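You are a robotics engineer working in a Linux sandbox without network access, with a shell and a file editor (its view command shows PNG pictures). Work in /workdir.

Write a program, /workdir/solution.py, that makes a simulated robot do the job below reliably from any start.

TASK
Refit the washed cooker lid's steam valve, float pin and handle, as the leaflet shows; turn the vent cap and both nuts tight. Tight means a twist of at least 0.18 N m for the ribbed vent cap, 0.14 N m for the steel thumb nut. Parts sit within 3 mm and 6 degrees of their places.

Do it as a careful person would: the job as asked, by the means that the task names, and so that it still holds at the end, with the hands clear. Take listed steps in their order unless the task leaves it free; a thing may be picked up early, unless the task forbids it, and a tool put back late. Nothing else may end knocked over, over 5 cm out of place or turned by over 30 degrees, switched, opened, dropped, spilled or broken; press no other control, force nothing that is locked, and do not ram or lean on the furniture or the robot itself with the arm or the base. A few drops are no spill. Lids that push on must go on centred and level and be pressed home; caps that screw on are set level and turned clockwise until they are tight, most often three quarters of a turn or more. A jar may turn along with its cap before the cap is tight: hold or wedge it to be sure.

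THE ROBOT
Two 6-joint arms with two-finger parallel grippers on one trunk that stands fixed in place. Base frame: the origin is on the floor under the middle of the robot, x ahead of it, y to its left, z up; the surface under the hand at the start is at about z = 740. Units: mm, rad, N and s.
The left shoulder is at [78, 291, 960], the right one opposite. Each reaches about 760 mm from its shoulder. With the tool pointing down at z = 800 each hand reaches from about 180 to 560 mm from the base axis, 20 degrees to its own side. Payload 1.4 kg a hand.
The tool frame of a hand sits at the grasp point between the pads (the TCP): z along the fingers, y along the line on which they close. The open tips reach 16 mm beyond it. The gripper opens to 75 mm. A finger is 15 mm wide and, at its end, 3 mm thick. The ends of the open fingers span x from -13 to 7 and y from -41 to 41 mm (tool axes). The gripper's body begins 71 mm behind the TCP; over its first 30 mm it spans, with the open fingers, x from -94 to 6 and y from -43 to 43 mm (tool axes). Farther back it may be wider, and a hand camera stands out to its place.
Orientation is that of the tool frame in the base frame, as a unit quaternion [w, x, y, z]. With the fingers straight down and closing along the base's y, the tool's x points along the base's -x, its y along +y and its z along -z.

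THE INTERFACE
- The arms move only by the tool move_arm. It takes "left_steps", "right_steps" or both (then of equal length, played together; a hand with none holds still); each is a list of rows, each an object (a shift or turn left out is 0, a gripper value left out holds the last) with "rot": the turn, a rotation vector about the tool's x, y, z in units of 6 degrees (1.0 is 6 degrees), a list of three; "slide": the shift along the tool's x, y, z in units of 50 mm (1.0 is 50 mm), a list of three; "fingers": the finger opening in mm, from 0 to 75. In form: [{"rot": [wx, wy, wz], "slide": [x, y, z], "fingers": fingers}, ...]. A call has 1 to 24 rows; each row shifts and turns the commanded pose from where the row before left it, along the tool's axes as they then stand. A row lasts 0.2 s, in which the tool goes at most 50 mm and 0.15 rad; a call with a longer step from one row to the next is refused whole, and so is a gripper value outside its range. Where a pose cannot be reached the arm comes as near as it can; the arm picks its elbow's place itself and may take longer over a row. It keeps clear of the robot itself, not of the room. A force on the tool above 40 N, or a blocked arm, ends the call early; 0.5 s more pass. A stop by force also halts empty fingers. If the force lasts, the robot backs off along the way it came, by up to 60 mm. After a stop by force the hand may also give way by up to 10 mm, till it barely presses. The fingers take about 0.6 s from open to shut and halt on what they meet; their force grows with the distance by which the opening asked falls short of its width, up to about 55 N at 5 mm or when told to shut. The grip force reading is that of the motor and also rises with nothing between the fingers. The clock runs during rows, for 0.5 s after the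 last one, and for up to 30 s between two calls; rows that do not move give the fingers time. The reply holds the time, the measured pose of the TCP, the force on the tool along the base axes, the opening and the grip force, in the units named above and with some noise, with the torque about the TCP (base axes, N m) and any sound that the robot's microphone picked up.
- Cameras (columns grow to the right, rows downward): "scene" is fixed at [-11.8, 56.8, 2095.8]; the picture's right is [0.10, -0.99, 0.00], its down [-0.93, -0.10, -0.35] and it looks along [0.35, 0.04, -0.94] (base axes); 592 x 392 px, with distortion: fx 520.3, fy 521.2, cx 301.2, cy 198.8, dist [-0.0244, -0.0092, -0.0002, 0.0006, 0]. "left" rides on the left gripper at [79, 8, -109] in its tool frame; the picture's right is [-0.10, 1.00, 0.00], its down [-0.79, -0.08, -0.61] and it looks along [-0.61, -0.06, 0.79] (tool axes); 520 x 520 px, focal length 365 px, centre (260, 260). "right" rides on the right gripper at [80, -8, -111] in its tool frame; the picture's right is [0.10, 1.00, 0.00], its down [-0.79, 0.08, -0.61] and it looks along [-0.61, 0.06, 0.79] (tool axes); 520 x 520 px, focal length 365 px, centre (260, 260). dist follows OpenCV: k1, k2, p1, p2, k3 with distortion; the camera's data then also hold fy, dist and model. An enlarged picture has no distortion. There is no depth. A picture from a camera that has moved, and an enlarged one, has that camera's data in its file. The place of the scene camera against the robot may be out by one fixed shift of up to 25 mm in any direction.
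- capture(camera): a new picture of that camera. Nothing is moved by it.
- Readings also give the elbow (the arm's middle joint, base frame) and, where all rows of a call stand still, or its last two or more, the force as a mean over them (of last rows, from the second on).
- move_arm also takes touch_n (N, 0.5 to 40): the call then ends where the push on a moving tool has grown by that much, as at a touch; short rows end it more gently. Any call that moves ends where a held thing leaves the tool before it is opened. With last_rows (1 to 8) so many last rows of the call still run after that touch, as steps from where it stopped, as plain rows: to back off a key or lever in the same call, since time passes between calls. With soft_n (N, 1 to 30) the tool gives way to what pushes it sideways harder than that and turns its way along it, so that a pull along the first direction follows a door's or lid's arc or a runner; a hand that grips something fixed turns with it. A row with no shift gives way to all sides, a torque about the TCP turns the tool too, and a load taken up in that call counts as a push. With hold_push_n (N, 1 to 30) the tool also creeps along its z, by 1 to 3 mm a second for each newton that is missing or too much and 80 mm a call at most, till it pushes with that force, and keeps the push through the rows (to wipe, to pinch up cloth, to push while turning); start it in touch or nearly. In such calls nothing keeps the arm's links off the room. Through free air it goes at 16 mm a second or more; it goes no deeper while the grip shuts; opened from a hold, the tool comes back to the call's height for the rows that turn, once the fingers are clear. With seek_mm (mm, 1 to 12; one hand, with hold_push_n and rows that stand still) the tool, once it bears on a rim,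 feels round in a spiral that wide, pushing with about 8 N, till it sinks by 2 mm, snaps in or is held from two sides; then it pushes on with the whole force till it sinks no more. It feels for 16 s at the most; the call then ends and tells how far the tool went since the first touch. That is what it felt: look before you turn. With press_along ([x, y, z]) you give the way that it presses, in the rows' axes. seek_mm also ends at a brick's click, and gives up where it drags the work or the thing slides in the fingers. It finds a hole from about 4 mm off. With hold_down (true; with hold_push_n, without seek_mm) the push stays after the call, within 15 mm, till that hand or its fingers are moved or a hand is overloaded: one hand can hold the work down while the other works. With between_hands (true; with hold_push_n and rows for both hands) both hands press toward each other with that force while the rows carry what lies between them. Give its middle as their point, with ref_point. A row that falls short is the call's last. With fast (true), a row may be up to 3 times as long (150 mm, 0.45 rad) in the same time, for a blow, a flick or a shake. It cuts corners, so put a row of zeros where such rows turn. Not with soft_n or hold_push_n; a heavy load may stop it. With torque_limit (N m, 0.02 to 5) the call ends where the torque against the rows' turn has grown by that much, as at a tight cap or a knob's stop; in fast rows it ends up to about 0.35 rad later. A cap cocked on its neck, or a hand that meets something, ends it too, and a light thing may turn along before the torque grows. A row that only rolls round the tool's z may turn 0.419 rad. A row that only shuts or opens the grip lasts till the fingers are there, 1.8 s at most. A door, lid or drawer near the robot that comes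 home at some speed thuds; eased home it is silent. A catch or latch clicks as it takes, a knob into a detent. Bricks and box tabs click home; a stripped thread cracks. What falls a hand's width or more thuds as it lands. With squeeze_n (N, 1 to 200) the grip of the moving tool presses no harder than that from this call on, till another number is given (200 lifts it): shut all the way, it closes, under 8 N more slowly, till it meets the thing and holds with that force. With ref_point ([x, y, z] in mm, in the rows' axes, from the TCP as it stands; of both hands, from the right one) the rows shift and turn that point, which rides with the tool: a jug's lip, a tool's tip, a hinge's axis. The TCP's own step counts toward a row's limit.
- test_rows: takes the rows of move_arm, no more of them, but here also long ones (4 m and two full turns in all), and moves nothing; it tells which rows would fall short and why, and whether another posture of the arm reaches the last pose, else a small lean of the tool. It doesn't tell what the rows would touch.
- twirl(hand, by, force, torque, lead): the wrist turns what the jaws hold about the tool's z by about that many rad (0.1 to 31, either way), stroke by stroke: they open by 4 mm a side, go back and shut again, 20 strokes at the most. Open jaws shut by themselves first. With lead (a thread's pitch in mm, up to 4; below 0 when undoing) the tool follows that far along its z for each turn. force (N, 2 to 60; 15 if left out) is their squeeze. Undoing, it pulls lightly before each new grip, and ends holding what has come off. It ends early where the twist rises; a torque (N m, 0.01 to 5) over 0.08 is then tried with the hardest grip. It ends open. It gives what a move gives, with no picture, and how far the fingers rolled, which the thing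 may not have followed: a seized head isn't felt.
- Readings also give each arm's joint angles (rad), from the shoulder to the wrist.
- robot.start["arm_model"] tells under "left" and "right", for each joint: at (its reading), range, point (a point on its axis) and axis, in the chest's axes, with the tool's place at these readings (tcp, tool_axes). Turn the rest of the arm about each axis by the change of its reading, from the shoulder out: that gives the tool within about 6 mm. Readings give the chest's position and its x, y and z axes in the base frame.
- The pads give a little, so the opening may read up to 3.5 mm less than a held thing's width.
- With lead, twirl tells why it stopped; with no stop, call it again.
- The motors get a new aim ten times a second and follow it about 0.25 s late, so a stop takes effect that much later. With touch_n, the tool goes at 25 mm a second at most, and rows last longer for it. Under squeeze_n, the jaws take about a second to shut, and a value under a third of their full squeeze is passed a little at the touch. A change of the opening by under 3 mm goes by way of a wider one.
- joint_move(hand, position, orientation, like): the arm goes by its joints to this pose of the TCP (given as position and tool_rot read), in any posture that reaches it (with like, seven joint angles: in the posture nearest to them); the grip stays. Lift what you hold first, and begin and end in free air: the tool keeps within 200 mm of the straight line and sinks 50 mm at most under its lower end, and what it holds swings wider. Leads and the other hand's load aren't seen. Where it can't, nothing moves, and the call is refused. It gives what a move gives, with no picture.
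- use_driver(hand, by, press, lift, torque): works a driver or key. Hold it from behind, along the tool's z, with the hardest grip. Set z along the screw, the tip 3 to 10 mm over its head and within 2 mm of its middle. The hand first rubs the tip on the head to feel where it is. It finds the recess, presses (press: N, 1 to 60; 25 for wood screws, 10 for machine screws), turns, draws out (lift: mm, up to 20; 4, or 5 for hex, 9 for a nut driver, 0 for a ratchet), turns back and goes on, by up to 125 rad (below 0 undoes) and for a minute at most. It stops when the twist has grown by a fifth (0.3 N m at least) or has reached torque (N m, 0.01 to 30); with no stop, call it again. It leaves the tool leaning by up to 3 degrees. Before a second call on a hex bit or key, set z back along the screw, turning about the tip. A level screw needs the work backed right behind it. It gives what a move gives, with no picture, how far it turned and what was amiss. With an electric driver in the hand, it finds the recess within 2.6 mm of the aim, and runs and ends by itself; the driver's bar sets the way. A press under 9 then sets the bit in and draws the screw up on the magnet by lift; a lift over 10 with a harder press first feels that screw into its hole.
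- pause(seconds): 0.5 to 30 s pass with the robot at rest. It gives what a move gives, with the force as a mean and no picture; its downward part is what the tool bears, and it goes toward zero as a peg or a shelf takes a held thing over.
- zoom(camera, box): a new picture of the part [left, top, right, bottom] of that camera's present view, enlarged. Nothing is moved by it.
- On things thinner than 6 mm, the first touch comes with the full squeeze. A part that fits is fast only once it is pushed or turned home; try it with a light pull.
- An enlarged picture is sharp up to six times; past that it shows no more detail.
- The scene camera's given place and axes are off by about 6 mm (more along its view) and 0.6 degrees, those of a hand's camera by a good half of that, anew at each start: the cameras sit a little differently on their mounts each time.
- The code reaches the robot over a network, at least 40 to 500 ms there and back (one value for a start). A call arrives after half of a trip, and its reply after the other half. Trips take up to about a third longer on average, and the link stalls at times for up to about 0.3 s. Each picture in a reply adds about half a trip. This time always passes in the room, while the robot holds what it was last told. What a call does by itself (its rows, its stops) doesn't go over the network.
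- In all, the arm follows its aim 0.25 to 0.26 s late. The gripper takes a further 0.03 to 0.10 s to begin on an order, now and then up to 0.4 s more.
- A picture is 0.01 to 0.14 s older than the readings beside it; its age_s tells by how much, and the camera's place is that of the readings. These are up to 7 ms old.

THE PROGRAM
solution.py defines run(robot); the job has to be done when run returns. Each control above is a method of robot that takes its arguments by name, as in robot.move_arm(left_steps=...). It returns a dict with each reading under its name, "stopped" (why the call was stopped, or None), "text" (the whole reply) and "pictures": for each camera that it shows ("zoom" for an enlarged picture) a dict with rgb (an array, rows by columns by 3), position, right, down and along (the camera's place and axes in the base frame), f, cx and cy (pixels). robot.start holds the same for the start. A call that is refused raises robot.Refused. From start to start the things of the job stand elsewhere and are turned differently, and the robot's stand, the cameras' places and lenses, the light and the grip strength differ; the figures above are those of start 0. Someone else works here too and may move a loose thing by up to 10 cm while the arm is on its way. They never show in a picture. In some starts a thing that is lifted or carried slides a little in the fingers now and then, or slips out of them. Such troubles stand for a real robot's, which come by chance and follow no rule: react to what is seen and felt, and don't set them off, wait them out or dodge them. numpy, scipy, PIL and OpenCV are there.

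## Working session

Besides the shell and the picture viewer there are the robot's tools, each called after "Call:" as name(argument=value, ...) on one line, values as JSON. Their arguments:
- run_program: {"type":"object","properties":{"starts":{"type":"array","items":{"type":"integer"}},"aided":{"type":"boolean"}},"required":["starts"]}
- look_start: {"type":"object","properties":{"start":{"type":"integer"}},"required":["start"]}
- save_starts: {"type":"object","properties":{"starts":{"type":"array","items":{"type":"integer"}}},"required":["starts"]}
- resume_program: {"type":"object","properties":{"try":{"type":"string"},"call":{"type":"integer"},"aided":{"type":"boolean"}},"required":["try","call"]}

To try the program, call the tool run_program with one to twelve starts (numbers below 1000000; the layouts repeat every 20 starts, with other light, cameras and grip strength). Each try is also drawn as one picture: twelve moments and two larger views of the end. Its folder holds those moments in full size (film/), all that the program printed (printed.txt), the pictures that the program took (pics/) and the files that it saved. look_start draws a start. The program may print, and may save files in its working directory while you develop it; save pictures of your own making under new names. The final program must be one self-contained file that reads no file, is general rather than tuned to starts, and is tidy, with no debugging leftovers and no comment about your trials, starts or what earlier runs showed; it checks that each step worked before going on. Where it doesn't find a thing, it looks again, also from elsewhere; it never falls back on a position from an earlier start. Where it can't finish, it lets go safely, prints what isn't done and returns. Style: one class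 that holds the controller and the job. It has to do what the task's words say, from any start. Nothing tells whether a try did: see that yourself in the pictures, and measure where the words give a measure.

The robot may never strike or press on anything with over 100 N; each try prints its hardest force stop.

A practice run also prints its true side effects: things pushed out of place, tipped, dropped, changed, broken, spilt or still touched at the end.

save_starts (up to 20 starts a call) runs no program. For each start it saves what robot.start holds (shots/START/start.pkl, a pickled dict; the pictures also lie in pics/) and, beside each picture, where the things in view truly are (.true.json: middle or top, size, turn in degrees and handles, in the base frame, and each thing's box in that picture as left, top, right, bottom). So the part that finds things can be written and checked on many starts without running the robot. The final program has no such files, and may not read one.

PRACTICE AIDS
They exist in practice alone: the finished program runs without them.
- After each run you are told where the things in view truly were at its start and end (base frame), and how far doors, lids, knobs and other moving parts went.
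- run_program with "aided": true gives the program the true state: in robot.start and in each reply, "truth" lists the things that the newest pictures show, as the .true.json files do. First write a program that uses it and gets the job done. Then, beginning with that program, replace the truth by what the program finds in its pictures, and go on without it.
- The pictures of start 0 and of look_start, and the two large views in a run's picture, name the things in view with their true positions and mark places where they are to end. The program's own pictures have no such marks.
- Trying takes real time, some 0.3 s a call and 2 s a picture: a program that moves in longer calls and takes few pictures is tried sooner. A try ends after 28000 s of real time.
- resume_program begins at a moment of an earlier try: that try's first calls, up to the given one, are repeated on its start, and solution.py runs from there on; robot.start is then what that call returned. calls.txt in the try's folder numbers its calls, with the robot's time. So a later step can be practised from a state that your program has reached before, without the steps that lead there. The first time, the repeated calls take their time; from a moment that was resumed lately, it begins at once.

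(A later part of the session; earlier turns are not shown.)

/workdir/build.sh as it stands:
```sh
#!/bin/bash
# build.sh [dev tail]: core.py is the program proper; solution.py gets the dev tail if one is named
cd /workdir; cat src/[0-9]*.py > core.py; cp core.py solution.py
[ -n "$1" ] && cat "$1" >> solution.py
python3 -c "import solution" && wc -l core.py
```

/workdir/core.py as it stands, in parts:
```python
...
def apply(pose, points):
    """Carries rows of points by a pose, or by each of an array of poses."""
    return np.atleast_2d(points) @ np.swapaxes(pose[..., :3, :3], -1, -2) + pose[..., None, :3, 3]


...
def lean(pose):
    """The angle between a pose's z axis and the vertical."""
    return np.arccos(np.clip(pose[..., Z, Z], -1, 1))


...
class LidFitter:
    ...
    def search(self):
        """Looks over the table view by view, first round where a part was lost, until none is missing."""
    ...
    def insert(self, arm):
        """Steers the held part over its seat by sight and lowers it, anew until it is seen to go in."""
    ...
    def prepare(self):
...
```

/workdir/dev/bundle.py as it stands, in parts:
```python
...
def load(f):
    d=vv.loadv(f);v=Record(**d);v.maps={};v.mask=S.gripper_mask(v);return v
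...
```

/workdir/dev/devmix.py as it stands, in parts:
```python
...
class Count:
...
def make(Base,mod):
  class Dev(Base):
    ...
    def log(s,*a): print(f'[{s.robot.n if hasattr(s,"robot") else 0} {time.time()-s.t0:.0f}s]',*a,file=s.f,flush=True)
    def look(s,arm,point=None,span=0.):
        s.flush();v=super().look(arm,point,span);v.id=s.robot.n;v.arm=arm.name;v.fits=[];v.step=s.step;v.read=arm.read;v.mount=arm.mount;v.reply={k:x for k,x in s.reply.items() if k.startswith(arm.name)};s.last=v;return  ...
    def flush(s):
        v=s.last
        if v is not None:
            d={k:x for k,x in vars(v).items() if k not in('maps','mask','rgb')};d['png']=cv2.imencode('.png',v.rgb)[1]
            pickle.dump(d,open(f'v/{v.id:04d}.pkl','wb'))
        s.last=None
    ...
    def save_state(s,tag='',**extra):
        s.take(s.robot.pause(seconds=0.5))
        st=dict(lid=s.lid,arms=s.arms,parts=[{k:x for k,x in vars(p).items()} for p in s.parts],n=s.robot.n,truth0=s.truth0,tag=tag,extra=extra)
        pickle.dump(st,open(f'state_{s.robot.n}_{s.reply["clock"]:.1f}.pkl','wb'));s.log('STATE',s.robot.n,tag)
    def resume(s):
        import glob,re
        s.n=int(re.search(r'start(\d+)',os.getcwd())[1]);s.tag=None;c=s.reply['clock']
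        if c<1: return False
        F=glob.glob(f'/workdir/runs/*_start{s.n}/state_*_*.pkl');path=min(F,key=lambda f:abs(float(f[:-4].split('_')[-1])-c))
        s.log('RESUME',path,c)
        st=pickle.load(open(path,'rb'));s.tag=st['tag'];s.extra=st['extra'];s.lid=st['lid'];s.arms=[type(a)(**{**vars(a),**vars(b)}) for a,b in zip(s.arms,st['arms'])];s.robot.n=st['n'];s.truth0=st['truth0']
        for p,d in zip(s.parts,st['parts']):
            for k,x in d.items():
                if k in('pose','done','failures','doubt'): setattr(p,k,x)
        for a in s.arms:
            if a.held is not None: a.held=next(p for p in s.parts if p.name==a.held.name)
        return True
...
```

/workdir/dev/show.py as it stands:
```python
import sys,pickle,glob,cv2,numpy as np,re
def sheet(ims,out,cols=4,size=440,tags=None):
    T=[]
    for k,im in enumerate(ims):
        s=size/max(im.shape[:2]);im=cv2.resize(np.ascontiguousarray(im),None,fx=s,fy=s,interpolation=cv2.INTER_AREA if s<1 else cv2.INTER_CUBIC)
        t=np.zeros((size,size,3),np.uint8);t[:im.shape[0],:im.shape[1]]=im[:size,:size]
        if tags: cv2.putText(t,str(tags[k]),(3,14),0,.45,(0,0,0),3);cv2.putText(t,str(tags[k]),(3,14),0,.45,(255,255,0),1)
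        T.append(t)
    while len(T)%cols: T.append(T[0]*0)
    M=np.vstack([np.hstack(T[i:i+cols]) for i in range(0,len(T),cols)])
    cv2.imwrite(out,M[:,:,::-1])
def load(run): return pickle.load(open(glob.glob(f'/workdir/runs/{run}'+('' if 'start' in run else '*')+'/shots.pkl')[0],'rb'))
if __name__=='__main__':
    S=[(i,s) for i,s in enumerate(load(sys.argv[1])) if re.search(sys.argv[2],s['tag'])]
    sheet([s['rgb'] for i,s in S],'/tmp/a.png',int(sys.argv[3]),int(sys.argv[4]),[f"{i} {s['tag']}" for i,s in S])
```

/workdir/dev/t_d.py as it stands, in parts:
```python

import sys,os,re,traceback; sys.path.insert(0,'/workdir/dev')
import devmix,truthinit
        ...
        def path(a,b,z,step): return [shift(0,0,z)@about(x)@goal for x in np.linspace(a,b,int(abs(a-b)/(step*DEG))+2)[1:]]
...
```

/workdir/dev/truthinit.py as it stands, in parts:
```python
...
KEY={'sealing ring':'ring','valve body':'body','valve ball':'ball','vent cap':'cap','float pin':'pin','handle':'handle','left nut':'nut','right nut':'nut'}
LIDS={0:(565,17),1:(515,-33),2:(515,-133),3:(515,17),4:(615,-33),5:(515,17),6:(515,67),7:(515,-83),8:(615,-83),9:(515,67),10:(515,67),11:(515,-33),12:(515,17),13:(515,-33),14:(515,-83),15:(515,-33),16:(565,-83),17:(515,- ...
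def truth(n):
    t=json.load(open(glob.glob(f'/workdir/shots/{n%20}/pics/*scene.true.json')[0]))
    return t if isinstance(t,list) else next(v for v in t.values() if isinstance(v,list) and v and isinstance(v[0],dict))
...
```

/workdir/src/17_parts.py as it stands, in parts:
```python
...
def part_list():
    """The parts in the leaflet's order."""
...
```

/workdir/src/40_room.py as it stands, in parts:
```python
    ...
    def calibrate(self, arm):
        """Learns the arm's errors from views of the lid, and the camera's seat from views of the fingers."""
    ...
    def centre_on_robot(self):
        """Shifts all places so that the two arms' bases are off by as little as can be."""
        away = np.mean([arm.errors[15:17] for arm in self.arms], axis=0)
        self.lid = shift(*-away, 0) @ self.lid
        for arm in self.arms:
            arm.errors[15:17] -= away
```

```bash
cd /workdir; cat > dev/t_s.py <<'E'

import sys,os,re,traceback; sys.path.insert(0,'/workdir/dev')
import devmix,truthinit
def run(robot):
    s=devmix.make(LidFitter,globals())(robot);n=int(re.search(r'start(\d+)',os.getcwd())[1])
    try:
        for arm in s.arms[::-1]:
            s.step='cal';s.calibrate(arm);arm.calibrated=True;s.log('calibrated',arm.name,time.process_time())
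        s.centre_on_robot();s.save_state('cal');s.step='search'
        try: s.prepare()
        finally:
            s.log('searched',time.process_time());s.save_state('found')
    except Exception: s.log(traceback.format_exc())
    finally: s.flush()
E
sed -i 's/^import sys,os,re,traceback/import time,sys,os,re,traceback/' dev/t_s.py
python3 - <<'E'
p='/workdir/dev/devmix.py';s=open(p).read()
s=s.replace("if k in('pose','done','failures','doubt')","if k in('pose','tight')")
s=s.replace("st=dict(lid=s.lid,arms=s.arms,parts=[{k:x for k,x in vars(p).items()} for p in s.parts],","st=dict(lid=s.lid,arms=s.arms,worker=s.worker and s.worker.name,lost_at=s.lost_at,parts=[{k:x for k,x in vars(p).items() if k in('name','pose','tight')} for p in s.parts],")
s=s.replace("        for a in s.arms:\n            if a.held is not None","        s.worker=next((a for a in s.arms if a.name==st.get('worker')),None);s.lost_at=st.get('lost_at')\n        for a in s.arms:\n            if a.held is not None")
s=s.replace("v.fits=[];","v.fits=[];v.lid=s.lid;v.point=point;")
open(p,'w').write(s)
E
./build.sh dev/t_s.py; df -h /workdir | tail -1; free -m
```

```text
1397 core.py
/dev/vda        252G  2.3G   79G   3% /
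               total        used        free      shared  buff/cache   available
Mem:            3987         351        3562          13         292        3635
Swap:              0           0           0
```

Call:
run_program(starts=[40,41,43,44,45,48,49,51,54,56,59,52])

```text
start 40: the program ran to its end; ended at 615 s after 265 calls; force stops 0; side effects: none; picture: runs/031_start40/film.png
truly, at the start (base frame, mm): orange sealing ring middle [334.0, 97.0, 744.0], turned -85.0 degrees; steel valve ball middle [426.0, 461.0, 748.0], turned 12.0 degrees; red float pin middle [405.0, 407.0, 748.0], turned 89.0 degrees; bow handle middle [472.0, -286.0, 760.0], turned -148.0 degrees; ribbed vent cap middle [676.0, 314.0, 771.0], turned -179.0 degrees; steel thumb nut middle [534.0, -176.0, 759.0], turned -73.0 degrees; steel thumb nut middle [397.0, 31.0, 747.0], turned 97.0 degrees; spare cooker lid middle [565.0, 17.0, 776.0], turned -90.0 degrees; grey work board middle [610.0, 147.0, 755.0], turned -90.0 degrees
truly, at the end (base frame, mm): orange sealing ring middle [334.0, 97.0, 744.0], turned -85.0 degrees; steam valve body middle [637.0, 426.0, 766.0], turned -74.0 degrees; bow handle middle [472.0, -286.0, 760.0], turned -148.0 degrees; ribbed vent cap middle [676.0, 314.0, 771.0], turned -179.0 degrees; steel thumb nut middle [397.0, 31.0, 747.0], turned 97.0 degrees; grey work board middle [610.0, 147.0, 755.0], turned -90.0 degrees; lid leaflet middle [876.0, 141.0, 873.0], turned -91.0 degrees; rice cooker plug middle [278.0, -748.0, 778.0], turned -90.0 degrees
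truly, parts that move: power strip switch turns from -12 (shut) to 12 (open) degrees: 12 at the start, 12 to 12 on the way, 12 at the end

start 41: the program ran to its end; ended at 201 s after 100 calls; force stops 0; side effects: none; picture: runs/031_start41/film.png
truly, at the start (base frame, mm): orange sealing ring middle [598.0, 134.0, 756.0], turned -119.0 degrees; steam valve body middle [354.0, 288.0, 754.0], turned 135.0 degrees; steel valve ball middle [357.0, 378.0, 748.0], turned 177.0 degrees; red float pin middle [392.0, 236.0, 751.0], turned 0.0 degrees; bow handle middle [510.0, -198.0, 772.0], turned 0.0 degrees; ribbed vent cap middle [614.0, 318.0, 771.0], turned -139.0 degrees; steel thumb nut middle [388.0, -223.0, 747.0], turned -8.0 degrees; steel thumb nut middle [589.0, -255.0, 759.0], turned -141.0 degrees; grey work board middle [560.0, 97.0, 755.0], turned -90.0 degrees; spare cooker lid middle [515.0, -33.0, 776.0], turned -90.0 degrees
truly, at the end (base frame, mm): orange sealing ring middle [598.0, 134.0, 756.0], turned -119.0 degrees; steam valve body middle [354.0, 288.0, 754.0], turned 135.0 degrees; steel valve ball middle [357.0, 378.0, 748.0], turned 177.0 degrees; red float pin middle [392.0, 236.0, 751.0], turned 0.0 degrees; bow handle middle [510.0, -198.0, 772.0], turned 0.0 degrees; ribbed vent cap middle [614.0, 318.0, 771.0], turned -139.0 degrees; steel thumb nut middle [388.0, -223.0, 747.0], turned -8.0 degrees; steel thumb nut middle [589.0, -255.0, 759.0], turned -141.0 degrees; grey work board middle [560.0, 97.0, 755.0], turned -90.0 degrees; spare cooker lid middle [515.0, -33.0, 776.0], turned -90.0 degrees

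start 43: the program ran to its end; ended at 736 s after 300 calls; force stops 0; side effects: none; picture: runs/031_start43/film.png
truly, at the start (base frame, mm): orange sealing ring middle [497.0, 178.0, 756.0], turned -36.0 degrees; steam valve body middle [467.0, 330.0, 766.0], turned -42.0 degrees; steel valve ball middle [535.0, 487.0, 760.0], turned -17.0 degrees; red float pin middle [352.0, 140.0, 751.0], turned 28.0 degrees; bow handle middle [378.0, -133.0, 769.0], turned 171.0 degrees; ribbed vent cap middle [629.0, 362.0, 771.0], turned -178.0 degrees; steel thumb nut middle [593.0, -202.0, 759.0], turned -8.0 degrees; steel thumb nut middle [400.0, -193.0, 750.0], turned -118.0 degrees; spare cooker lid middle [515.0, 17.0, 776.0], turned -90.0 degrees; grey work board middle [560.0, 147.0, 755.0], turned -90.0 degrees
truly, at the end (base frame, mm): orange sealing ring middle [497.0, 178.0, 756.0], turned -36.0 degrees; steam valve body middle [467.0, 330.0, 766.0], turned -42.0 degrees; steel valve ball middle [535.0, 487.0, 760.0], turned -17.0 degrees; red float pin middle [352.0, 140.0, 751.0], turned 28.0 degrees; bow handle middle [378.0, -133.0, 769.0], turned 171.0 degrees; ribbed vent cap middle [629.0, 362.0, 771.0], turned -178.0 degrees; steel thumb nut middle [593.0, -202.0, 759.0], turned -8.0 degrees; steel thumb nut middle [400.0, -193.0, 750.0], turned -118.0 degrees; spare cooker lid middle [515.0, 17.0, 776.0], turned -90.0 degrees; grey work board middle [560.0, 147.0, 755.0], turned -90.0 degrees; rice cooker plug middle [228.0, -748.0, 778.0], turned -90.0 degrees; power strip switch middle [395.0, -748.0, 781.0], turned to 12.0 degrees (shut -12.0, open 12.0)
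truly, parts that move: power strip switch turns from -12 (shut) to 12 (open) degrees: 12 at the start, 12 to 12 on the way, 12 at the end

start 44: the program ran to its end; ended at 401 s after 173 calls; force stops 0; side effects: none; picture: runs/031_start44/film.png
truly, at the start (base frame, mm): orange sealing ring middle [370.0, 274.0, 744.0], turned -121.0 degrees; steam valve body middle [496.0, 196.0, 760.0], turned 99.0 degrees; steel valve ball middle [544.0, 475.0, 760.0], turned 131.0 degrees; red float pin middle [498.0, 414.0, 751.0], turned 90.0 degrees; bow handle middle [470.0, -308.0, 760.0], turned -42.0 degrees; ribbed vent cap middle [733.0, 215.0, 771.0], turned -116.0 degrees; steel thumb nut middle [474.0, -151.0, 747.0], turned -30.0 degrees; steel thumb nut middle [667.0, -275.0, 759.0], turned -125.0 degrees; grey work board middle [660.0, 97.0, 755.0], turned -90.0 degrees; spare cooker lid middle [615.0, -33.0, 776.0], turned -90.0 degrees
truly, at the end (base frame, mm): orange sealing ring middle [370.0, 274.0, 744.0], turned -121.0 degrees; steam valve body middle [496.0, 196.0, 760.0], turned 99.0 degrees; steel valve ball middle [544.0, 475.0, 760.0], turned 131.0 degrees; red float pin middle [498.0, 414.0, 751.0], turned 90.0 degrees; bow handle middle [470.0, -308.0, 760.0], turned -42.0 degrees; ribbed vent cap middle [733.0, 215.0, 771.0], turned -116.0 degrees; steel thumb nut middle [474.0, -151.0, 747.0], turned -30.0 degrees; steel thumb nut middle [667.0, -275.0, 759.0], turned -125.0 degrees; spare cooker lid middle [615.0, -33.0, 776.0], turned -90.0 degrees; grey work board middle [660.0, 97.0, 755.0], turned -90.0 degrees

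start 45: the program ran to its end; ended at 711 s after 301 calls; force stops 0; side effects: none; picture: runs/031_start45/film.png
truly, at the start (base frame, mm): orange sealing ring middle [414.0, 282.0, 756.0], turned 77.0 degrees; steam valve body middle [551.0, 388.0, 766.0], turned 128.0 degrees; steel valve ball middle [628.0, 171.0, 760.0], turned -109.0 degrees; red float pin middle [544.0, 185.0, 763.0], turned 166.0 degrees; bow handle middle [352.0, -161.0, 760.0], turned -105.0 degrees; ribbed vent cap middle [461.0, 537.0, 769.0], turned -159.0 degrees; steel thumb nut middle [520.0, -223.0, 759.0], turned -143.0 degrees; steel thumb nut middle [432.0, -261.0, 747.0], turned 39.0 degrees; spare cooker lid middle [515.0, 17.0, 776.0], turned -90.0 degrees; grey work board middle [560.0, 147.0, 755.0], turned -90.0 degrees
truly, at the end (base frame, mm): orange sealing ring middle [414.0, 282.0, 756.0], turned 77.0 degrees; steam valve body middle [551.0, 388.0, 766.0], turned 128.0 degrees; steel valve ball middle [628.0, 171.0, 760.0], turned -109.0 degrees; red float pin middle [544.0, 185.0, 763.0], turned 166.0 degrees; bow handle middle [352.0, -161.0, 760.0], turned -105.0 degrees; ribbed vent cap middle [461.0, 537.0, 769.0], turned -159.0 degrees; steel thumb nut middle [520.0, -223.0, 759.0], turned -143.0 degrees; steel thumb nut middle [432.0, -261.0, 747.0], turned 39.0 degrees; grey work board middle [560.0, 147.0, 755.0], turned -90.0 degrees; rice cooker plug middle [228.0, -748.0, 778.0], turned -90.0 degrees; lid leaflet middle [827.0, 167.0, 873.0], turned -89.0 degrees; power strip switch middle [395.0, -748.0, 781.0], turned to 12.0 degrees (shut -12.0, open 12.0); spare cooker lid middle [515.0, 17.0, 776.0], turned -90.0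 degrees
truly, parts that move: power strip switch turns from -12 (shut) to 12 (open) degrees: 12 at the start, 12 to 12 on the way, 12 at the end

start 48: the program ran to its end; ended at 258 s after 128 calls; force stops 0; side effects: none; picture: runs/031_start48/film.png
truly, at the start (base frame, mm): orange sealing ring middle [465.0, 284.0, 744.0], turned -73.0 degrees; steam valve body middle [501.0, 117.0, 754.0], turned 126.0 degrees; steel valve ball middle [496.0, 215.0, 748.0], turned 9.0 degrees; red float pin middle [755.0, 159.0, 763.0], turned 128.0 degrees; bow handle middle [519.0, -323.0, 760.0], turned 131.0 degrees; ribbed vent cap middle [576.0, 197.0, 771.0], turned -159.0 degrees; steel thumb nut middle [544.0, -200.0, 747.0], turned 134.0 degrees; steel thumb nut middle [712.0, -345.0, 747.0], turned 51.0 degrees; spare cooker lid middle [665.0, -83.0, 776.0], turned -90.0 degrees
truly, at the end (base frame, mm): orange sealing ring middle [465.0, 284.0, 744.0], turned -73.0 degrees; steam valve body middle [501.0, 117.0, 754.0], turned 126.0 degrees; steel valve ball middle [496.0, 215.0, 748.0], turned 9.0 degrees; red float pin middle [755.0, 159.0, 763.0], turned 128.0 degrees; bow handle middle [519.0, -323.0, 760.0], turned 131.0 degrees; ribbed vent cap middle [576.0, 197.0, 771.0], turned -159.0 degrees; steel thumb nut middle [544.0, -200.0, 747.0], turned 134.0 degrees; steel thumb nut middle [712.0, -345.0, 747.0], turned 51.0 degrees

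start 49: the program ran to its end; ended at 239 s after 119 calls; force stops 0; side effects: none; picture: runs/031_start49/film.png
truly, at the start (base frame, mm): orange sealing ring middle [429.0, 581.0, 753.0], turned -32.0 degrees; steam valve body middle [547.0, 226.0, 766.0], turned 11.0 degrees; red float pin middle [393.0, 414.0, 751.0], turned 57.0 degrees; bow handle middle [578.0, -149.0, 772.0], turned -77.0 degrees; ribbed vent cap middle [391.0, 227.0, 766.0], turned -37.0 degrees; steel thumb nut middle [386.0, -209.0, 747.0], turned -50.0 degrees; steel thumb nut middle [516.0, -196.0, 747.0], turned -26.0 degrees; spare cooker lid middle [515.0, 67.0, 776.0], turned -90.0 degrees; grey work board middle [560.0, 197.0, 755.0], turned -90.0 degrees
truly, at the end (base frame, mm): orange sealing ring middle [429.0, 581.0, 753.0], turned -32.0 degrees; steam valve body middle [547.0, 226.0, 766.0], turned 11.0 degrees; steel valve ball middle [577.0, 390.0, 760.0], turned -81.0 degrees; red float pin middle [393.0, 414.0, 751.0], turned 57.0 degrees; bow handle middle [578.0, -149.0, 772.0], turned -77.0 degrees; ribbed vent cap middle [391.0, 227.0, 766.0], turned -37.0 degrees; steel thumb nut middle [386.0, -209.0, 747.0], turned -50.0 degrees; steel thumb nut middle [516.0, -196.0, 747.0], turned -26.0 degrees; grey work board middle [560.0, 197.0, 755.0], turned -90.0 degrees; spare cooker lid middle [515.0, 67.0, 776.0], turned -90.0 degrees; lid leaflet middle [829.0, 247.0, 873.0], turned -92.0 degrees; power strip switch middle [395.0, -698.0, 781.0], turned to 12.0 degrees (shut -12.0, open 12.0)
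truly, parts that move: power strip switch turns from -12 (shut) to 12 (open) degrees: 12 at the start, 12 to 12 on the way, 12 at the end

start 51: the program ran to its end; ended at 262 s after 123 calls; force stops 0; side effects: none; picture: runs/031_start51/film.png
truly, at the start (base frame, mm): orange sealing ring middle [297.0, 216.0, 744.0], turned -27.0 degrees; steam valve body middle [522.0, 175.0, 766.0], turned 143.0 degrees; steel valve ball middle [458.0, 426.0, 760.0], turned 69.0 degrees; red float pin middle [361.0, 83.0, 751.0], turned -56.0 degrees; bow handle middle [356.0, -219.0, 750.0], turned -104.0 degrees; ribbed vent cap middle [468.0, 277.0, 771.0], turned -50.0 degrees; steel thumb nut middle [539.0, -329.0, 747.0], turned -150.0 degrees; steel thumb nut middle [350.0, -22.0, 747.0], turned 23.0 degrees; spare cooker lid middle [515.0, -33.0, 776.0], turned -90.0 degrees; grey work board middle [560.0, 97.0, 755.0], turned -90.0 degrees
truly, at the end (base frame, mm): orange sealing ring middle [297.0, 216.0, 744.0], turned -27.0 degrees; steam valve body middle [522.0, 175.0, 766.0], turned 143.0 degrees; steel valve ball middle [458.0, 426.0, 760.0], turned 69.0 degrees; red float pin middle [361.0, 83.0, 751.0], turned -56.0 degrees; bow handle middle [356.0, -219.0, 750.0], turned -104.0 degrees; ribbed vent cap middle [468.0, 277.0, 771.0], turned -50.0 degrees; steel thumb nut middle [539.0, -329.0, 747.0], turned -150.0 degrees; steel thumb nut middle [350.0, -22.0, 747.0], turned 23.0 degrees; grey work board middle [560.0, 97.0, 755.0], turned -90.0 degrees

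start 54: the program ran to its end; ended at 282 s after 147 calls; force stops 0; side effects: none; picture: runs/031_start54/film.png
truly, at the start (base frame, mm): orange sealing ring middle [306.0, -130.0, 744.0], turned 20.0 degrees; steam valve body middle [578.0, 197.0, 766.0], turned 39.0 degrees; steel valve ball middle [374.0, 359.0, 748.0], turned 66.0 degrees; red float pin middle [475.0, 100.0, 763.0], turned -24.0 degrees; bow handle middle [510.0, -248.0, 772.0], turned 0.0 degrees; ribbed vent cap middle [602.0, 117.0, 771.0], turned 107.0 degrees; steel thumb nut middle [568.0, -291.0, 759.0], turned 54.0 degrees; steel thumb nut middle [567.0, -343.0, 750.0], turned 26.0 degrees; grey work board middle [560.0, 47.0, 755.0], turned -90.0 degrees; spare cooker lid middle [515.0, -83.0, 776.0], turned -90.0 degrees
truly, at the end (base frame, mm): orange sealing ring middle [306.0, -130.0, 744.0], turned 20.0 degrees; steam valve body middle [578.0, 197.0, 766.0], turned 39.0 degrees; steel valve ball middle [374.0, 359.0, 748.0], turned 66.0 degrees; red float pin middle [475.0, 100.0, 763.0], turned -24.0 degrees; bow handle middle [510.0, -248.0, 772.0], turned 0.0 degrees; ribbed vent cap middle [602.0, 117.0, 771.0], turned 107.0 degrees; steel thumb nut middle [568.0, -291.0, 759.0], turned 54.0 degrees; steel thumb nut middle [567.0, -343.0, 750.0], turned 26.0 degrees; spare cooker lid middle [515.0, -83.0, 776.0], turned -90.0 degrees; grey work board middle [560.0, 47.0, 755.0], turned -90.0 degrees

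start 56: the program ran to its end; ended at 410 s after 183 calls; force stops 0; side effects: none; picture: runs/031_start56/film.png
truly, at the start (base frame, mm): orange sealing ring middle [463.0, 114.0, 756.0], turned -115.0 degrees; steam valve body middle [397.0, 326.0, 754.0], turned 173.0 degrees; steel valve ball middle [527.0, 238.0, 760.0], turned 74.0 degrees; red float pin middle [549.0, 299.0, 763.0], turned -169.0 degrees; bow handle middle [432.0, -155.0, 760.0], turned -84.0 degrees; ribbed vent cap middle [405.0, 232.0, 759.0], turned 105.0 degrees; steel thumb nut middle [676.0, -148.0, 759.0], turned -164.0 degrees; steel thumb nut middle [438.0, -4.0, 750.0], turned -84.0 degrees; spare cooker lid middle [565.0, -83.0, 776.0], turned -90.0 degrees; grey work board middle [610.0, 47.0, 755.0], turned -90.0 degrees
truly, at the end (base frame, mm): orange sealing ring middle [463.0, 114.0, 756.0], turned -115.0 degrees; steam valve body middle [397.0, 326.0, 754.0], turned 173.0 degrees; steel valve ball middle [527.0, 238.0, 760.0], turned 74.0 degrees; red float pin middle [549.0, 299.0, 763.0], turned -169.0 degrees; bow handle middle [432.0, -155.0, 760.0], turned -84.0 degrees; ribbed vent cap middle [405.0, 232.0, 759.0], turned 105.0 degrees; steel thumb nut middle [676.0, -148.0, 759.0], turned -164.0 degrees; steel thumb nut middle [438.0, -4.0, 750.0], turned -84.0 degrees; grey work board middle [610.0, 47.0, 755.0], turned -90.0 degrees; spare cooker lid middle [565.0, -83.0, 776.0], turned -90.0 degrees; lid leaflet middle [881.0, 50.0, 873.0], turned -91.0 degrees

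start 59: the program ran to its end; ended at 238 s after 115 calls; force stops 0; side effects: none; picture: runs/031_start59/film.png
truly, at the start (base frame, mm): orange sealing ring middle [348.0, 38.0, 744.0], turned 104.0 degrees; steam valve body middle [468.0, 412.0, 766.0], turned -174.0 degrees; steel valve ball middle [550.0, 392.0, 760.0], turned -25.0 degrees; red float pin middle [571.0, 182.0, 763.0], turned -71.0 degrees; bow handle middle [487.0, 77.0, 772.0], turned -162.0 degrees; ribbed vent cap middle [597.0, 282.0, 771.0], turned 169.0 degrees; steel thumb nut middle [355.0, -227.0, 747.0], turned 82.0 degrees; steel thumb nut middle [499.0, -367.0, 747.0], turned -70.0 degrees; spare cooker lid middle [515.0, -83.0, 776.0], turned -90.0 degrees; grey work board middle [560.0, 47.0, 755.0], turned -90.0 degrees
truly, at the end (base frame, mm): orange sealing ring middle [348.0, 38.0, 744.0], turned 104.0 degrees; steel valve ball middle [550.0, 392.0, 760.0], turned -25.0 degrees; ribbed vent cap middle [597.0, 282.0, 771.0], turned 169.0 degrees; steel thumb nut middle [355.0, -227.0, 747.0], turned 82.0 degrees; steel thumb nut middle [499.0, -367.0, 747.0], turned -70.0 degrees; grey work board middle [560.0, 47.0, 755.0], turned -90.0 degrees; lid leaflet middle [825.0, 47.0, 873.0], turned -90.0 degrees; spare cooker lid middle [515.0, -83.0, 776.0], turned -90.0 degrees

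start 52: the program ran to its end; ended at 507 s after 209 calls; force stops 0; side effects: none; picture: runs/031_start52/film.png
truly, at the start (base frame, mm): orange sealing ring middle [427.0, 528.0, 753.0], turned 128.0 degrees; steam valve body middle [357.0, 196.0, 754.0], turned -40.0 degrees; steel valve ball middle [501.0, 291.0, 760.0], turned -8.0 degrees; red float pin middle [596.0, 239.0, 763.0], turned -140.0 degrees; bow handle middle [555.0, -213.0, 769.0], turned -74.0 degrees; ribbed vent cap middle [602.0, 325.0, 771.0], turned 119.0 degrees; steel thumb nut middle [365.0, 91.0, 747.0], turned 55.0 degrees; steel thumb nut middle [348.0, -11.0, 747.0], turned -108.0 degrees; spare cooker lid middle [515.0, 17.0, 776.0], turned -90.0 degrees; grey work board middle [560.0, 147.0, 755.0], turned -90.0 degrees
truly, at the end (base frame, mm): orange sealing ring middle [427.0, 528.0, 753.0], turned 128.0 degrees; steam valve body middle [357.0, 196.0, 754.0], turned -40.0 degrees; steel valve ball middle [501.0, 291.0, 760.0], turned -8.0 degrees; red float pin middle [596.0, 239.0, 763.0], turned -140.0 degrees; bow handle middle [555.0, -213.0, 769.0], turned -74.0 degrees; ribbed vent cap middle [602.0, 325.0, 771.0], turned 119.0 degrees; steel thumb nut middle [348.0, -11.0, 747.0], turned -108.0 degrees; grey work board middle [560.0, 147.0, 755.0], turned -90.0 degrees; spare cooker lid middle [515.0, 17.0, 776.0], turned -90.0 degrees; lid leaflet middle [825.0, 147.0, 873.0], turned -90.0 degrees
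truly, parts that move: power strip switch turns from -12 (shut) to 12 (open) degrees: 12 at the start, 12 to 12 on the way, 12 at the end
```

```bash
cd /workdir; cat > dev/sr.py <<'E'
# sr.py RUN: found parts against the truth
import sys,glob,re,pickle,numpy as np;sys.path.insert(0,'/workdir/dev');sys.path.insert(0,'/workdir')
import truthinit,core
P=core.part_list()
for d in sorted(glob.glob(f'/workdir/runs/{sys.argv[1]}_start*')):
    n=int(d.split('start')[1]);T=truthinit.truth(n);L=open(d+'/log.txt').read()
    F=sorted(glob.glob(d+'/state_*.pkl'),key=lambda f:int(f.split('_')[-2]))
    if not F: print(n,L[-600:]);continue
    st=pickle.load(open(F[-1],'rb'));lid=next((t['centre'] for t in T if t['name']=='spare cooker lid'),(*truthinit.LIDS[n%20],0))
    off=np.r_[st['lid'][:2,3]-lid[:2],0];o=[]
    for p,q in zip(P,st['parts']):
        k=truthinit.KEY[p.name]
        if q['pose'] is None: o.append(k+' MISSING');continue
        c=core.apply(q['pose'],p.middle)[0]-off
        t=min((t for t in T if k in t['name'].split()),key=lambda t:np.linalg.norm(c-t['centre']));e=c-t['centre'];tl=core.lean(q['pose'])/core.DEG
        o.append(f"{k} {np.linalg.norm(e[:2]):.0f}/{e[2]:.0f}"+(f" t{tl:.0f}({t['tilt']})" if k!='ball' and max(tl,t['tilt'])>0.5 else ''))
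    print(n,'off',off[:2].round(),' | '.join(o),'|',re.findall(r'\[(\d+ \d+)s\] (?:calibrated left|searched) (\d+)',L),'TB '+L.strip().split('Traceback')[-1].split('\n')[-2 if L.endswith('\n\n') else -1][-90:] if 'Traceback' in L else '')
E
python3 dev/sr.py 031; python3 - <<'E'
import sys;sys.path.insert(0,'/workdir/dev')
import truthinit
print([(n,[t['centre'][:2] for t in truthinit.truth(n) if t['name']=='spare cooker lid'],truthinit.LIDS[n]) for n in (4,8,0,16)])
E
```

```text
40 off [-5. -2.] ring 3/0 | body 2/0 | ball 7/0 | cap 4/1 | pin 5/0 t91(90) | handle 5/-0 | nut 2/1 | nut 3/1 | [('72 239', '19'), ('264 1529', '319')] 
41 off [ 9. -3.] ring 4/0 | body MISSING | ball MISSING | cap 5/1 | pin MISSING | handle 2/-0 | nut 5/1 | nut 4/1 | [('72 241', '19'), ('98 581', '70')] TB     raise Refused(got["refused"])
43 off [-11.   1.] ring 3/0 | body 152/7 t30(0) | ball MISSING | cap 5/1 | pin 4/1 | handle 2/0 t6(6) | nut 2/1 t91(90) | nut 1/1 | [('76 242', '19'), ('299 1733', '387')] TB     raise Setback(f'the {self.missing()[0].name} is not to be found')
44 off [-7.  2.] ring 10/3 t5(0) | body 4/1 t31(31) | ball 8/-12 | cap 5/2 t177(0) | pin 3/1 | handle 8/-0 | nut 11/1 | nut 2/1 | [('72 240', '19'), ('172 1108', '190')] 
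45 off [-4. -2.] ring 4/0 | body 7/0 | ball MISSING | cap 18/12 t24(25) | pin 6/1 | handle 1/-0 | nut 0/1 | nut 1/1 | [('72 222', '19'), ('300 1706', '393')] TB     raise Setback(f'the {self.missing()[0].name} is not to be found')
48 off [43.  3.] ring 57/2 t176(0) | body 53/0 | ball MISSING | cap 49/1 | pin 51/1 | handle MISSING | nut MISSING | nut 48/1 | [('80 241', '20'), ('126 871', '124')] TB     raise Refused(got["refused"])
49 off [-12.   2.] ring 8/-0 t19(20) | body 0/0 | ball 3/0 | cap 2/2 t22(18) | pin 2/1 | handle 1/-0 | nut 3/1 | nut 3/1 | [('74 244', '20'), ('118 718', '87')] 
51 off [-9. -0.] ring 7/0 | body 4/0 | ball 5/0 | cap 6/1 | pin 3/1 | handle 1/2 t95(94) | nut 4/1 | nut 2/1 | [('72 225', '19'), ('122 878', '129')] 
52 off [-8. -2.] ring 4/-0 t19(20) | body 393/17 t98(0) | ball 3/0 | cap 1/1 | pin 0/1 | handle 4/-1 t6(6) | nut 3/1 | nut 4/1 | [('72 230', '19'), ('208 1279', '225')] 
54 off [-9. -2.] ring 4/0 t180(0) | body 2/0 | ball 4/0 | cap 2/2 t4(0) | pin 9/1 | handle 1/-0 | nut 3/1 | nut 3/1 t89(90) | [('75 230', '19'), ('146 791', '99')] 
56 off [-7.  5.] ring 3/0 t180(0) | body 441/3 t91(0) | ball 4/0 | cap 4/1 | pin 2/1 | handle 2/-0 | nut 3/1 t91(90) | nut 189/-9 t23(0) | [('75 240', '19'), ('182 1196', '204')] 
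59 off [12. -2.] ring 6/2 t176(0) | body 9/0 | ball 9/0 | cap 4/2 t4(0) | pin 1/1 | handle 60/-12 | nut 2/1 | nut 2/1 t180(180) | [('73 218', '19'), ('114 752', '102')] 
[(4, [[615.0, -33.0]], (615, -33)), (8, [], (615, -83)), (0, [[565.0, 17.0]], (565, 17)), (16, [[565.0, -83.0]], (565, -83))]
```

```bash
cd /workdir; sed -i 's/8:(615,-83)/8:(665,-83)/' dev/truthinit.py; for n in 41 48; do grep -B12 -A1 "raise Refused" runs/031_start$n/log.txt | grep -E "line|Refused:" | cut -c1-250; tail -3 runs/031_start$n/log.txt | cut -c1-400; done; grep -E "kind|FOUND" runs/031_start43/log.txt | head -70 | cut -c1-130
```

```text
  File "solution.py", line 384, in reaim
  File "/workdir/dev/devmix.py", line 9, in g
Refused: it found no way there; nothing moved
Refused: it found no way there; nothing moved

  File "solution.py", line 384, in reaim
  File "/workdir/dev/devmix.py", line 9, in g
Refused: it found no way there; nothing moved
Refused: it found no way there; nothing moved

[82 261s]   kind valve body 0.59 179 True steel 30.0 [513.37 478.31 769.39]
[82 261s]   kind valve ball 0.54 37 True steel 0.0 [528.57 495.94 760.18]
[82 269s]   kind right nut 0.55 106 True steel 30.0 [526.31 494.55 767.45]
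[82 269s] FOUND valve body [510.73 473.31 772.68] 30.0
[83 282s]   kind valve body 0.5 150 False steel 87.0 [610.15 322.1  784.78]
[84 302s]   kind sealing ring 0.48 221 True steel 90.0 [605.15 392.3  773.85]
[84 306s]   kind valve body 0.42 178 True black 90.0 [633.95 389.2  773.26]
[84 310s]   kind vent cap 0.44 252 False black 1.0 [640.62 374.81 756.9 ]
[84 322s]   kind right nut 0.51 108 True steel 90.0 [631.37 413.02 761.02]
[85 334s]   kind valve body 0.51 172 True steel 25.0 [645.2  333.43 766.67]
[85 339s]   kind vent cap 0.78 258 True black 1.0 [621.53 367.35 771.39]
[85 352s]   kind right nut 0.47 106 True steel 89.0 [663.44 347.42 763.08]
[85 352s] FOUND vent cap [621.46 367.6  771.5 ] 0.0
[86 364s]   kind valve body 0.53 180 True steel 90.0 [584.02 390.6  774.52]
[86 367s]   kind vent cap 0.57 256 True black 178.0 [615.3  363.24 774.85]
[86 382s]   kind right nut 0.51 109 True steel 91.0 [591.72 387.81 766.84]
[91 402s]   kind sealing ring 0.41 196 False black 96.0 [ 394.2  -154.06  746.76]
[91 422s]   kind right nut 0.57 99 True black 30.0 [ 378.3  -200.75  748.74]
[92 433s]   kind valve body 0.45 70 True steel 94.0 [ 389.1  -106.43  774.4 ]
[92 446s]   kind right nut 0.54 99 True black 96.0 [ 406.44 -128.81  767.98]
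[93 470s]   kind handle 0.5 93 True black 6.0 [ 369.02 -123.77  774.41]
[93 473s]   kind right nut 0.58 102 True black 96.0 [ 404.3  -134.82  764.22]
[94 485s]   kind valve body 0.6 183 True steel 30.0 [ 595.35 -165.35  773.11]
[94 488s]   kind vent cap 0.47 306 False steel 30.0 [ 563.48 -166.44  811.06]
[94 501s]   kind right nut 0.77 115 True steel 0.0 [ 580.5  -198.93  761.23]
[94 501s] FOUND right nut [ 581.76 -201.84  759.5 ] 0.0
[95 512s]   kind valve body 0.52 168 False steel 84.0 [ 376.55 -149.92  744.83]
[95 524s]   kind handle 0.74 88 True black 6.0 [ 365.51 -136.45  767.02]
[95 525s] FOUND handle [ 366.79 -133.82  769.01] 6.0
[100 546s]   kind valve body 0.86 202 True steel 0.0 [457.92 333.17 764.85]
[100 547s]   kind valve ball 0.42 32 True steel 0.0 [472.1  331.3  759.03]
[101 572s]   kind valve ball 0.42 35 True red 0.0 [341.7  143.71 757.26]
[101 580s]   kind float pin 0.82 80 True red 1.0 [341.95 142.05 748.81]
[101 590s] FOUND float pin [341.48 144.91 751.5 ] 0.0
[102 598s]   kind sealing ring 0.91 336 True red 0.0 [487.1  180.83 754.7 ]
[102 606s]   kind vent cap 0.44 318 True red 89.0 [474.35 189.06 781.44]
[102 620s] FOUND sealing ring [486.04 181.92 756.  ] 0.0
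[109 690s]   kind valve body 0.75 261 True steel 1.0 [458.61 336.05 764.05]
[109 705s]   kind left nut 0.45 113 True steel 28.0 [488.53 327.87 760.91]
[110 715s]   kind valve body 0.59 246 True steel 2.0 [447.72 339.86 770.05]
[111 738s]   kind valve body 0.74 263 True steel 1.0 [458.63 335.63 763.71]
[111 750s]   kind left nut 0.44 113 True steel 28.0 [489.91 328.26 759.91]
[112 759s]   kind valve body 0.6 245 True steel 2.0 [447.92 339.43 769.65]
[123 810s]   kind handle 0.46 68 False black 9.0 [ 375.7  -150.17  744.26]
[123 812s]   kind left nut 0.64 118 True steel 91.0 [ 387.39 -191.32  751.46]
[123 812s] FOUND left nut [ 387.84 -191.71  750.9 ] 91.0
[129 845s]   kind sealing ring 0.44 155 False steel 91.0 [ 401.18 -193.31  747.76]
[129 846s]   kind valve body 0.5 163 False steel 91.0 [ 411.18 -216.03  743.39]
[129 852s]   kind right nut 0.48 101 True steel 92.0 [ 405.73 -224.66  744.59]
[138 879s]   kind valve body 0.91 271 True steel 1.0 [456.66 334.69 763.85]
[138 879s]   kind valve ball 0.51 39 True steel 0.0 [465.91 331.67 757.82]
[138 880s]   kind float pin 0.56 65 True steel 28.0 [464.26 333.94 761.6 ]
[138 882s]   kind right nut 0.42 113 True steel 23.0 [464.66 331.28 751.08]
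[160 979s]   kind right nut 0.46 106 True steel 90.0 [459.77 -46.79 792.26]
[161 991s]   kind handle 0.74 142 True black 6.0 [ 366.29 -133.23  769.1 ]
[166 1006s]   kind sealing ring 0.87 129 True red 0.0 [485.79 178.28 755.7 ]
[167 1022s]   kind vent cap 0.44 230 False steel 25.0 [489.81 122.89 830.54]
[175 1082s]   kind valve body 0.65 255 True steel 3.0 [457.05 333.65 765.41]
[175 1086s]   kind right nut 0.46 112 True steel 19.0 [478.99 333.81 762.77]
[176 1092s]   kind sealing ring 0.68 190 False steel 21.0 [560.39 133.76 804.03]
[176 1092s]   kind valve body 0.6 158 False steel 21.0 [546.5  148.25 799.14]
[176 1096s]   kind right nut 0.5 106 True black 27.0 [561.47 140.03 767.03]
[177 1102s]   kind sealing ring 0.89 189 True red 180.0 [489.69 179.89 752.84]
[180 1142s]   kind right nut 0.49 113 True black 30.0 [429.8  118.28 768.88]
[185 1158s]   kind valve body 0.78 271 True steel 1.0 [459.76 335.64 764.45]
[186 1168s]   kind valve body 0.79 259 True steel 1.0 [459.72 335.5  764.36]
[186 1168s]   kind valve ball 0.41 34 True steel 0.0 [483.62 328.43 762.15]
[188 1190s]   kind valve body 0.8 251 True steel 1.0 [459.37 335.36 764.36]
[209 1278s]   kind sealing ring 0.89 275 True red 0.0 [486.08 178.74 753.49]
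[210 1292s]   kind right nut 0.41 111 True black 92.0 [411.9  112.41 782.41]
```

```bash
cd /workdir; python3 dev/vv.py '031_start43:81-86,91-95,100-102,123,129' 4 400
```

```text
(no output)
```

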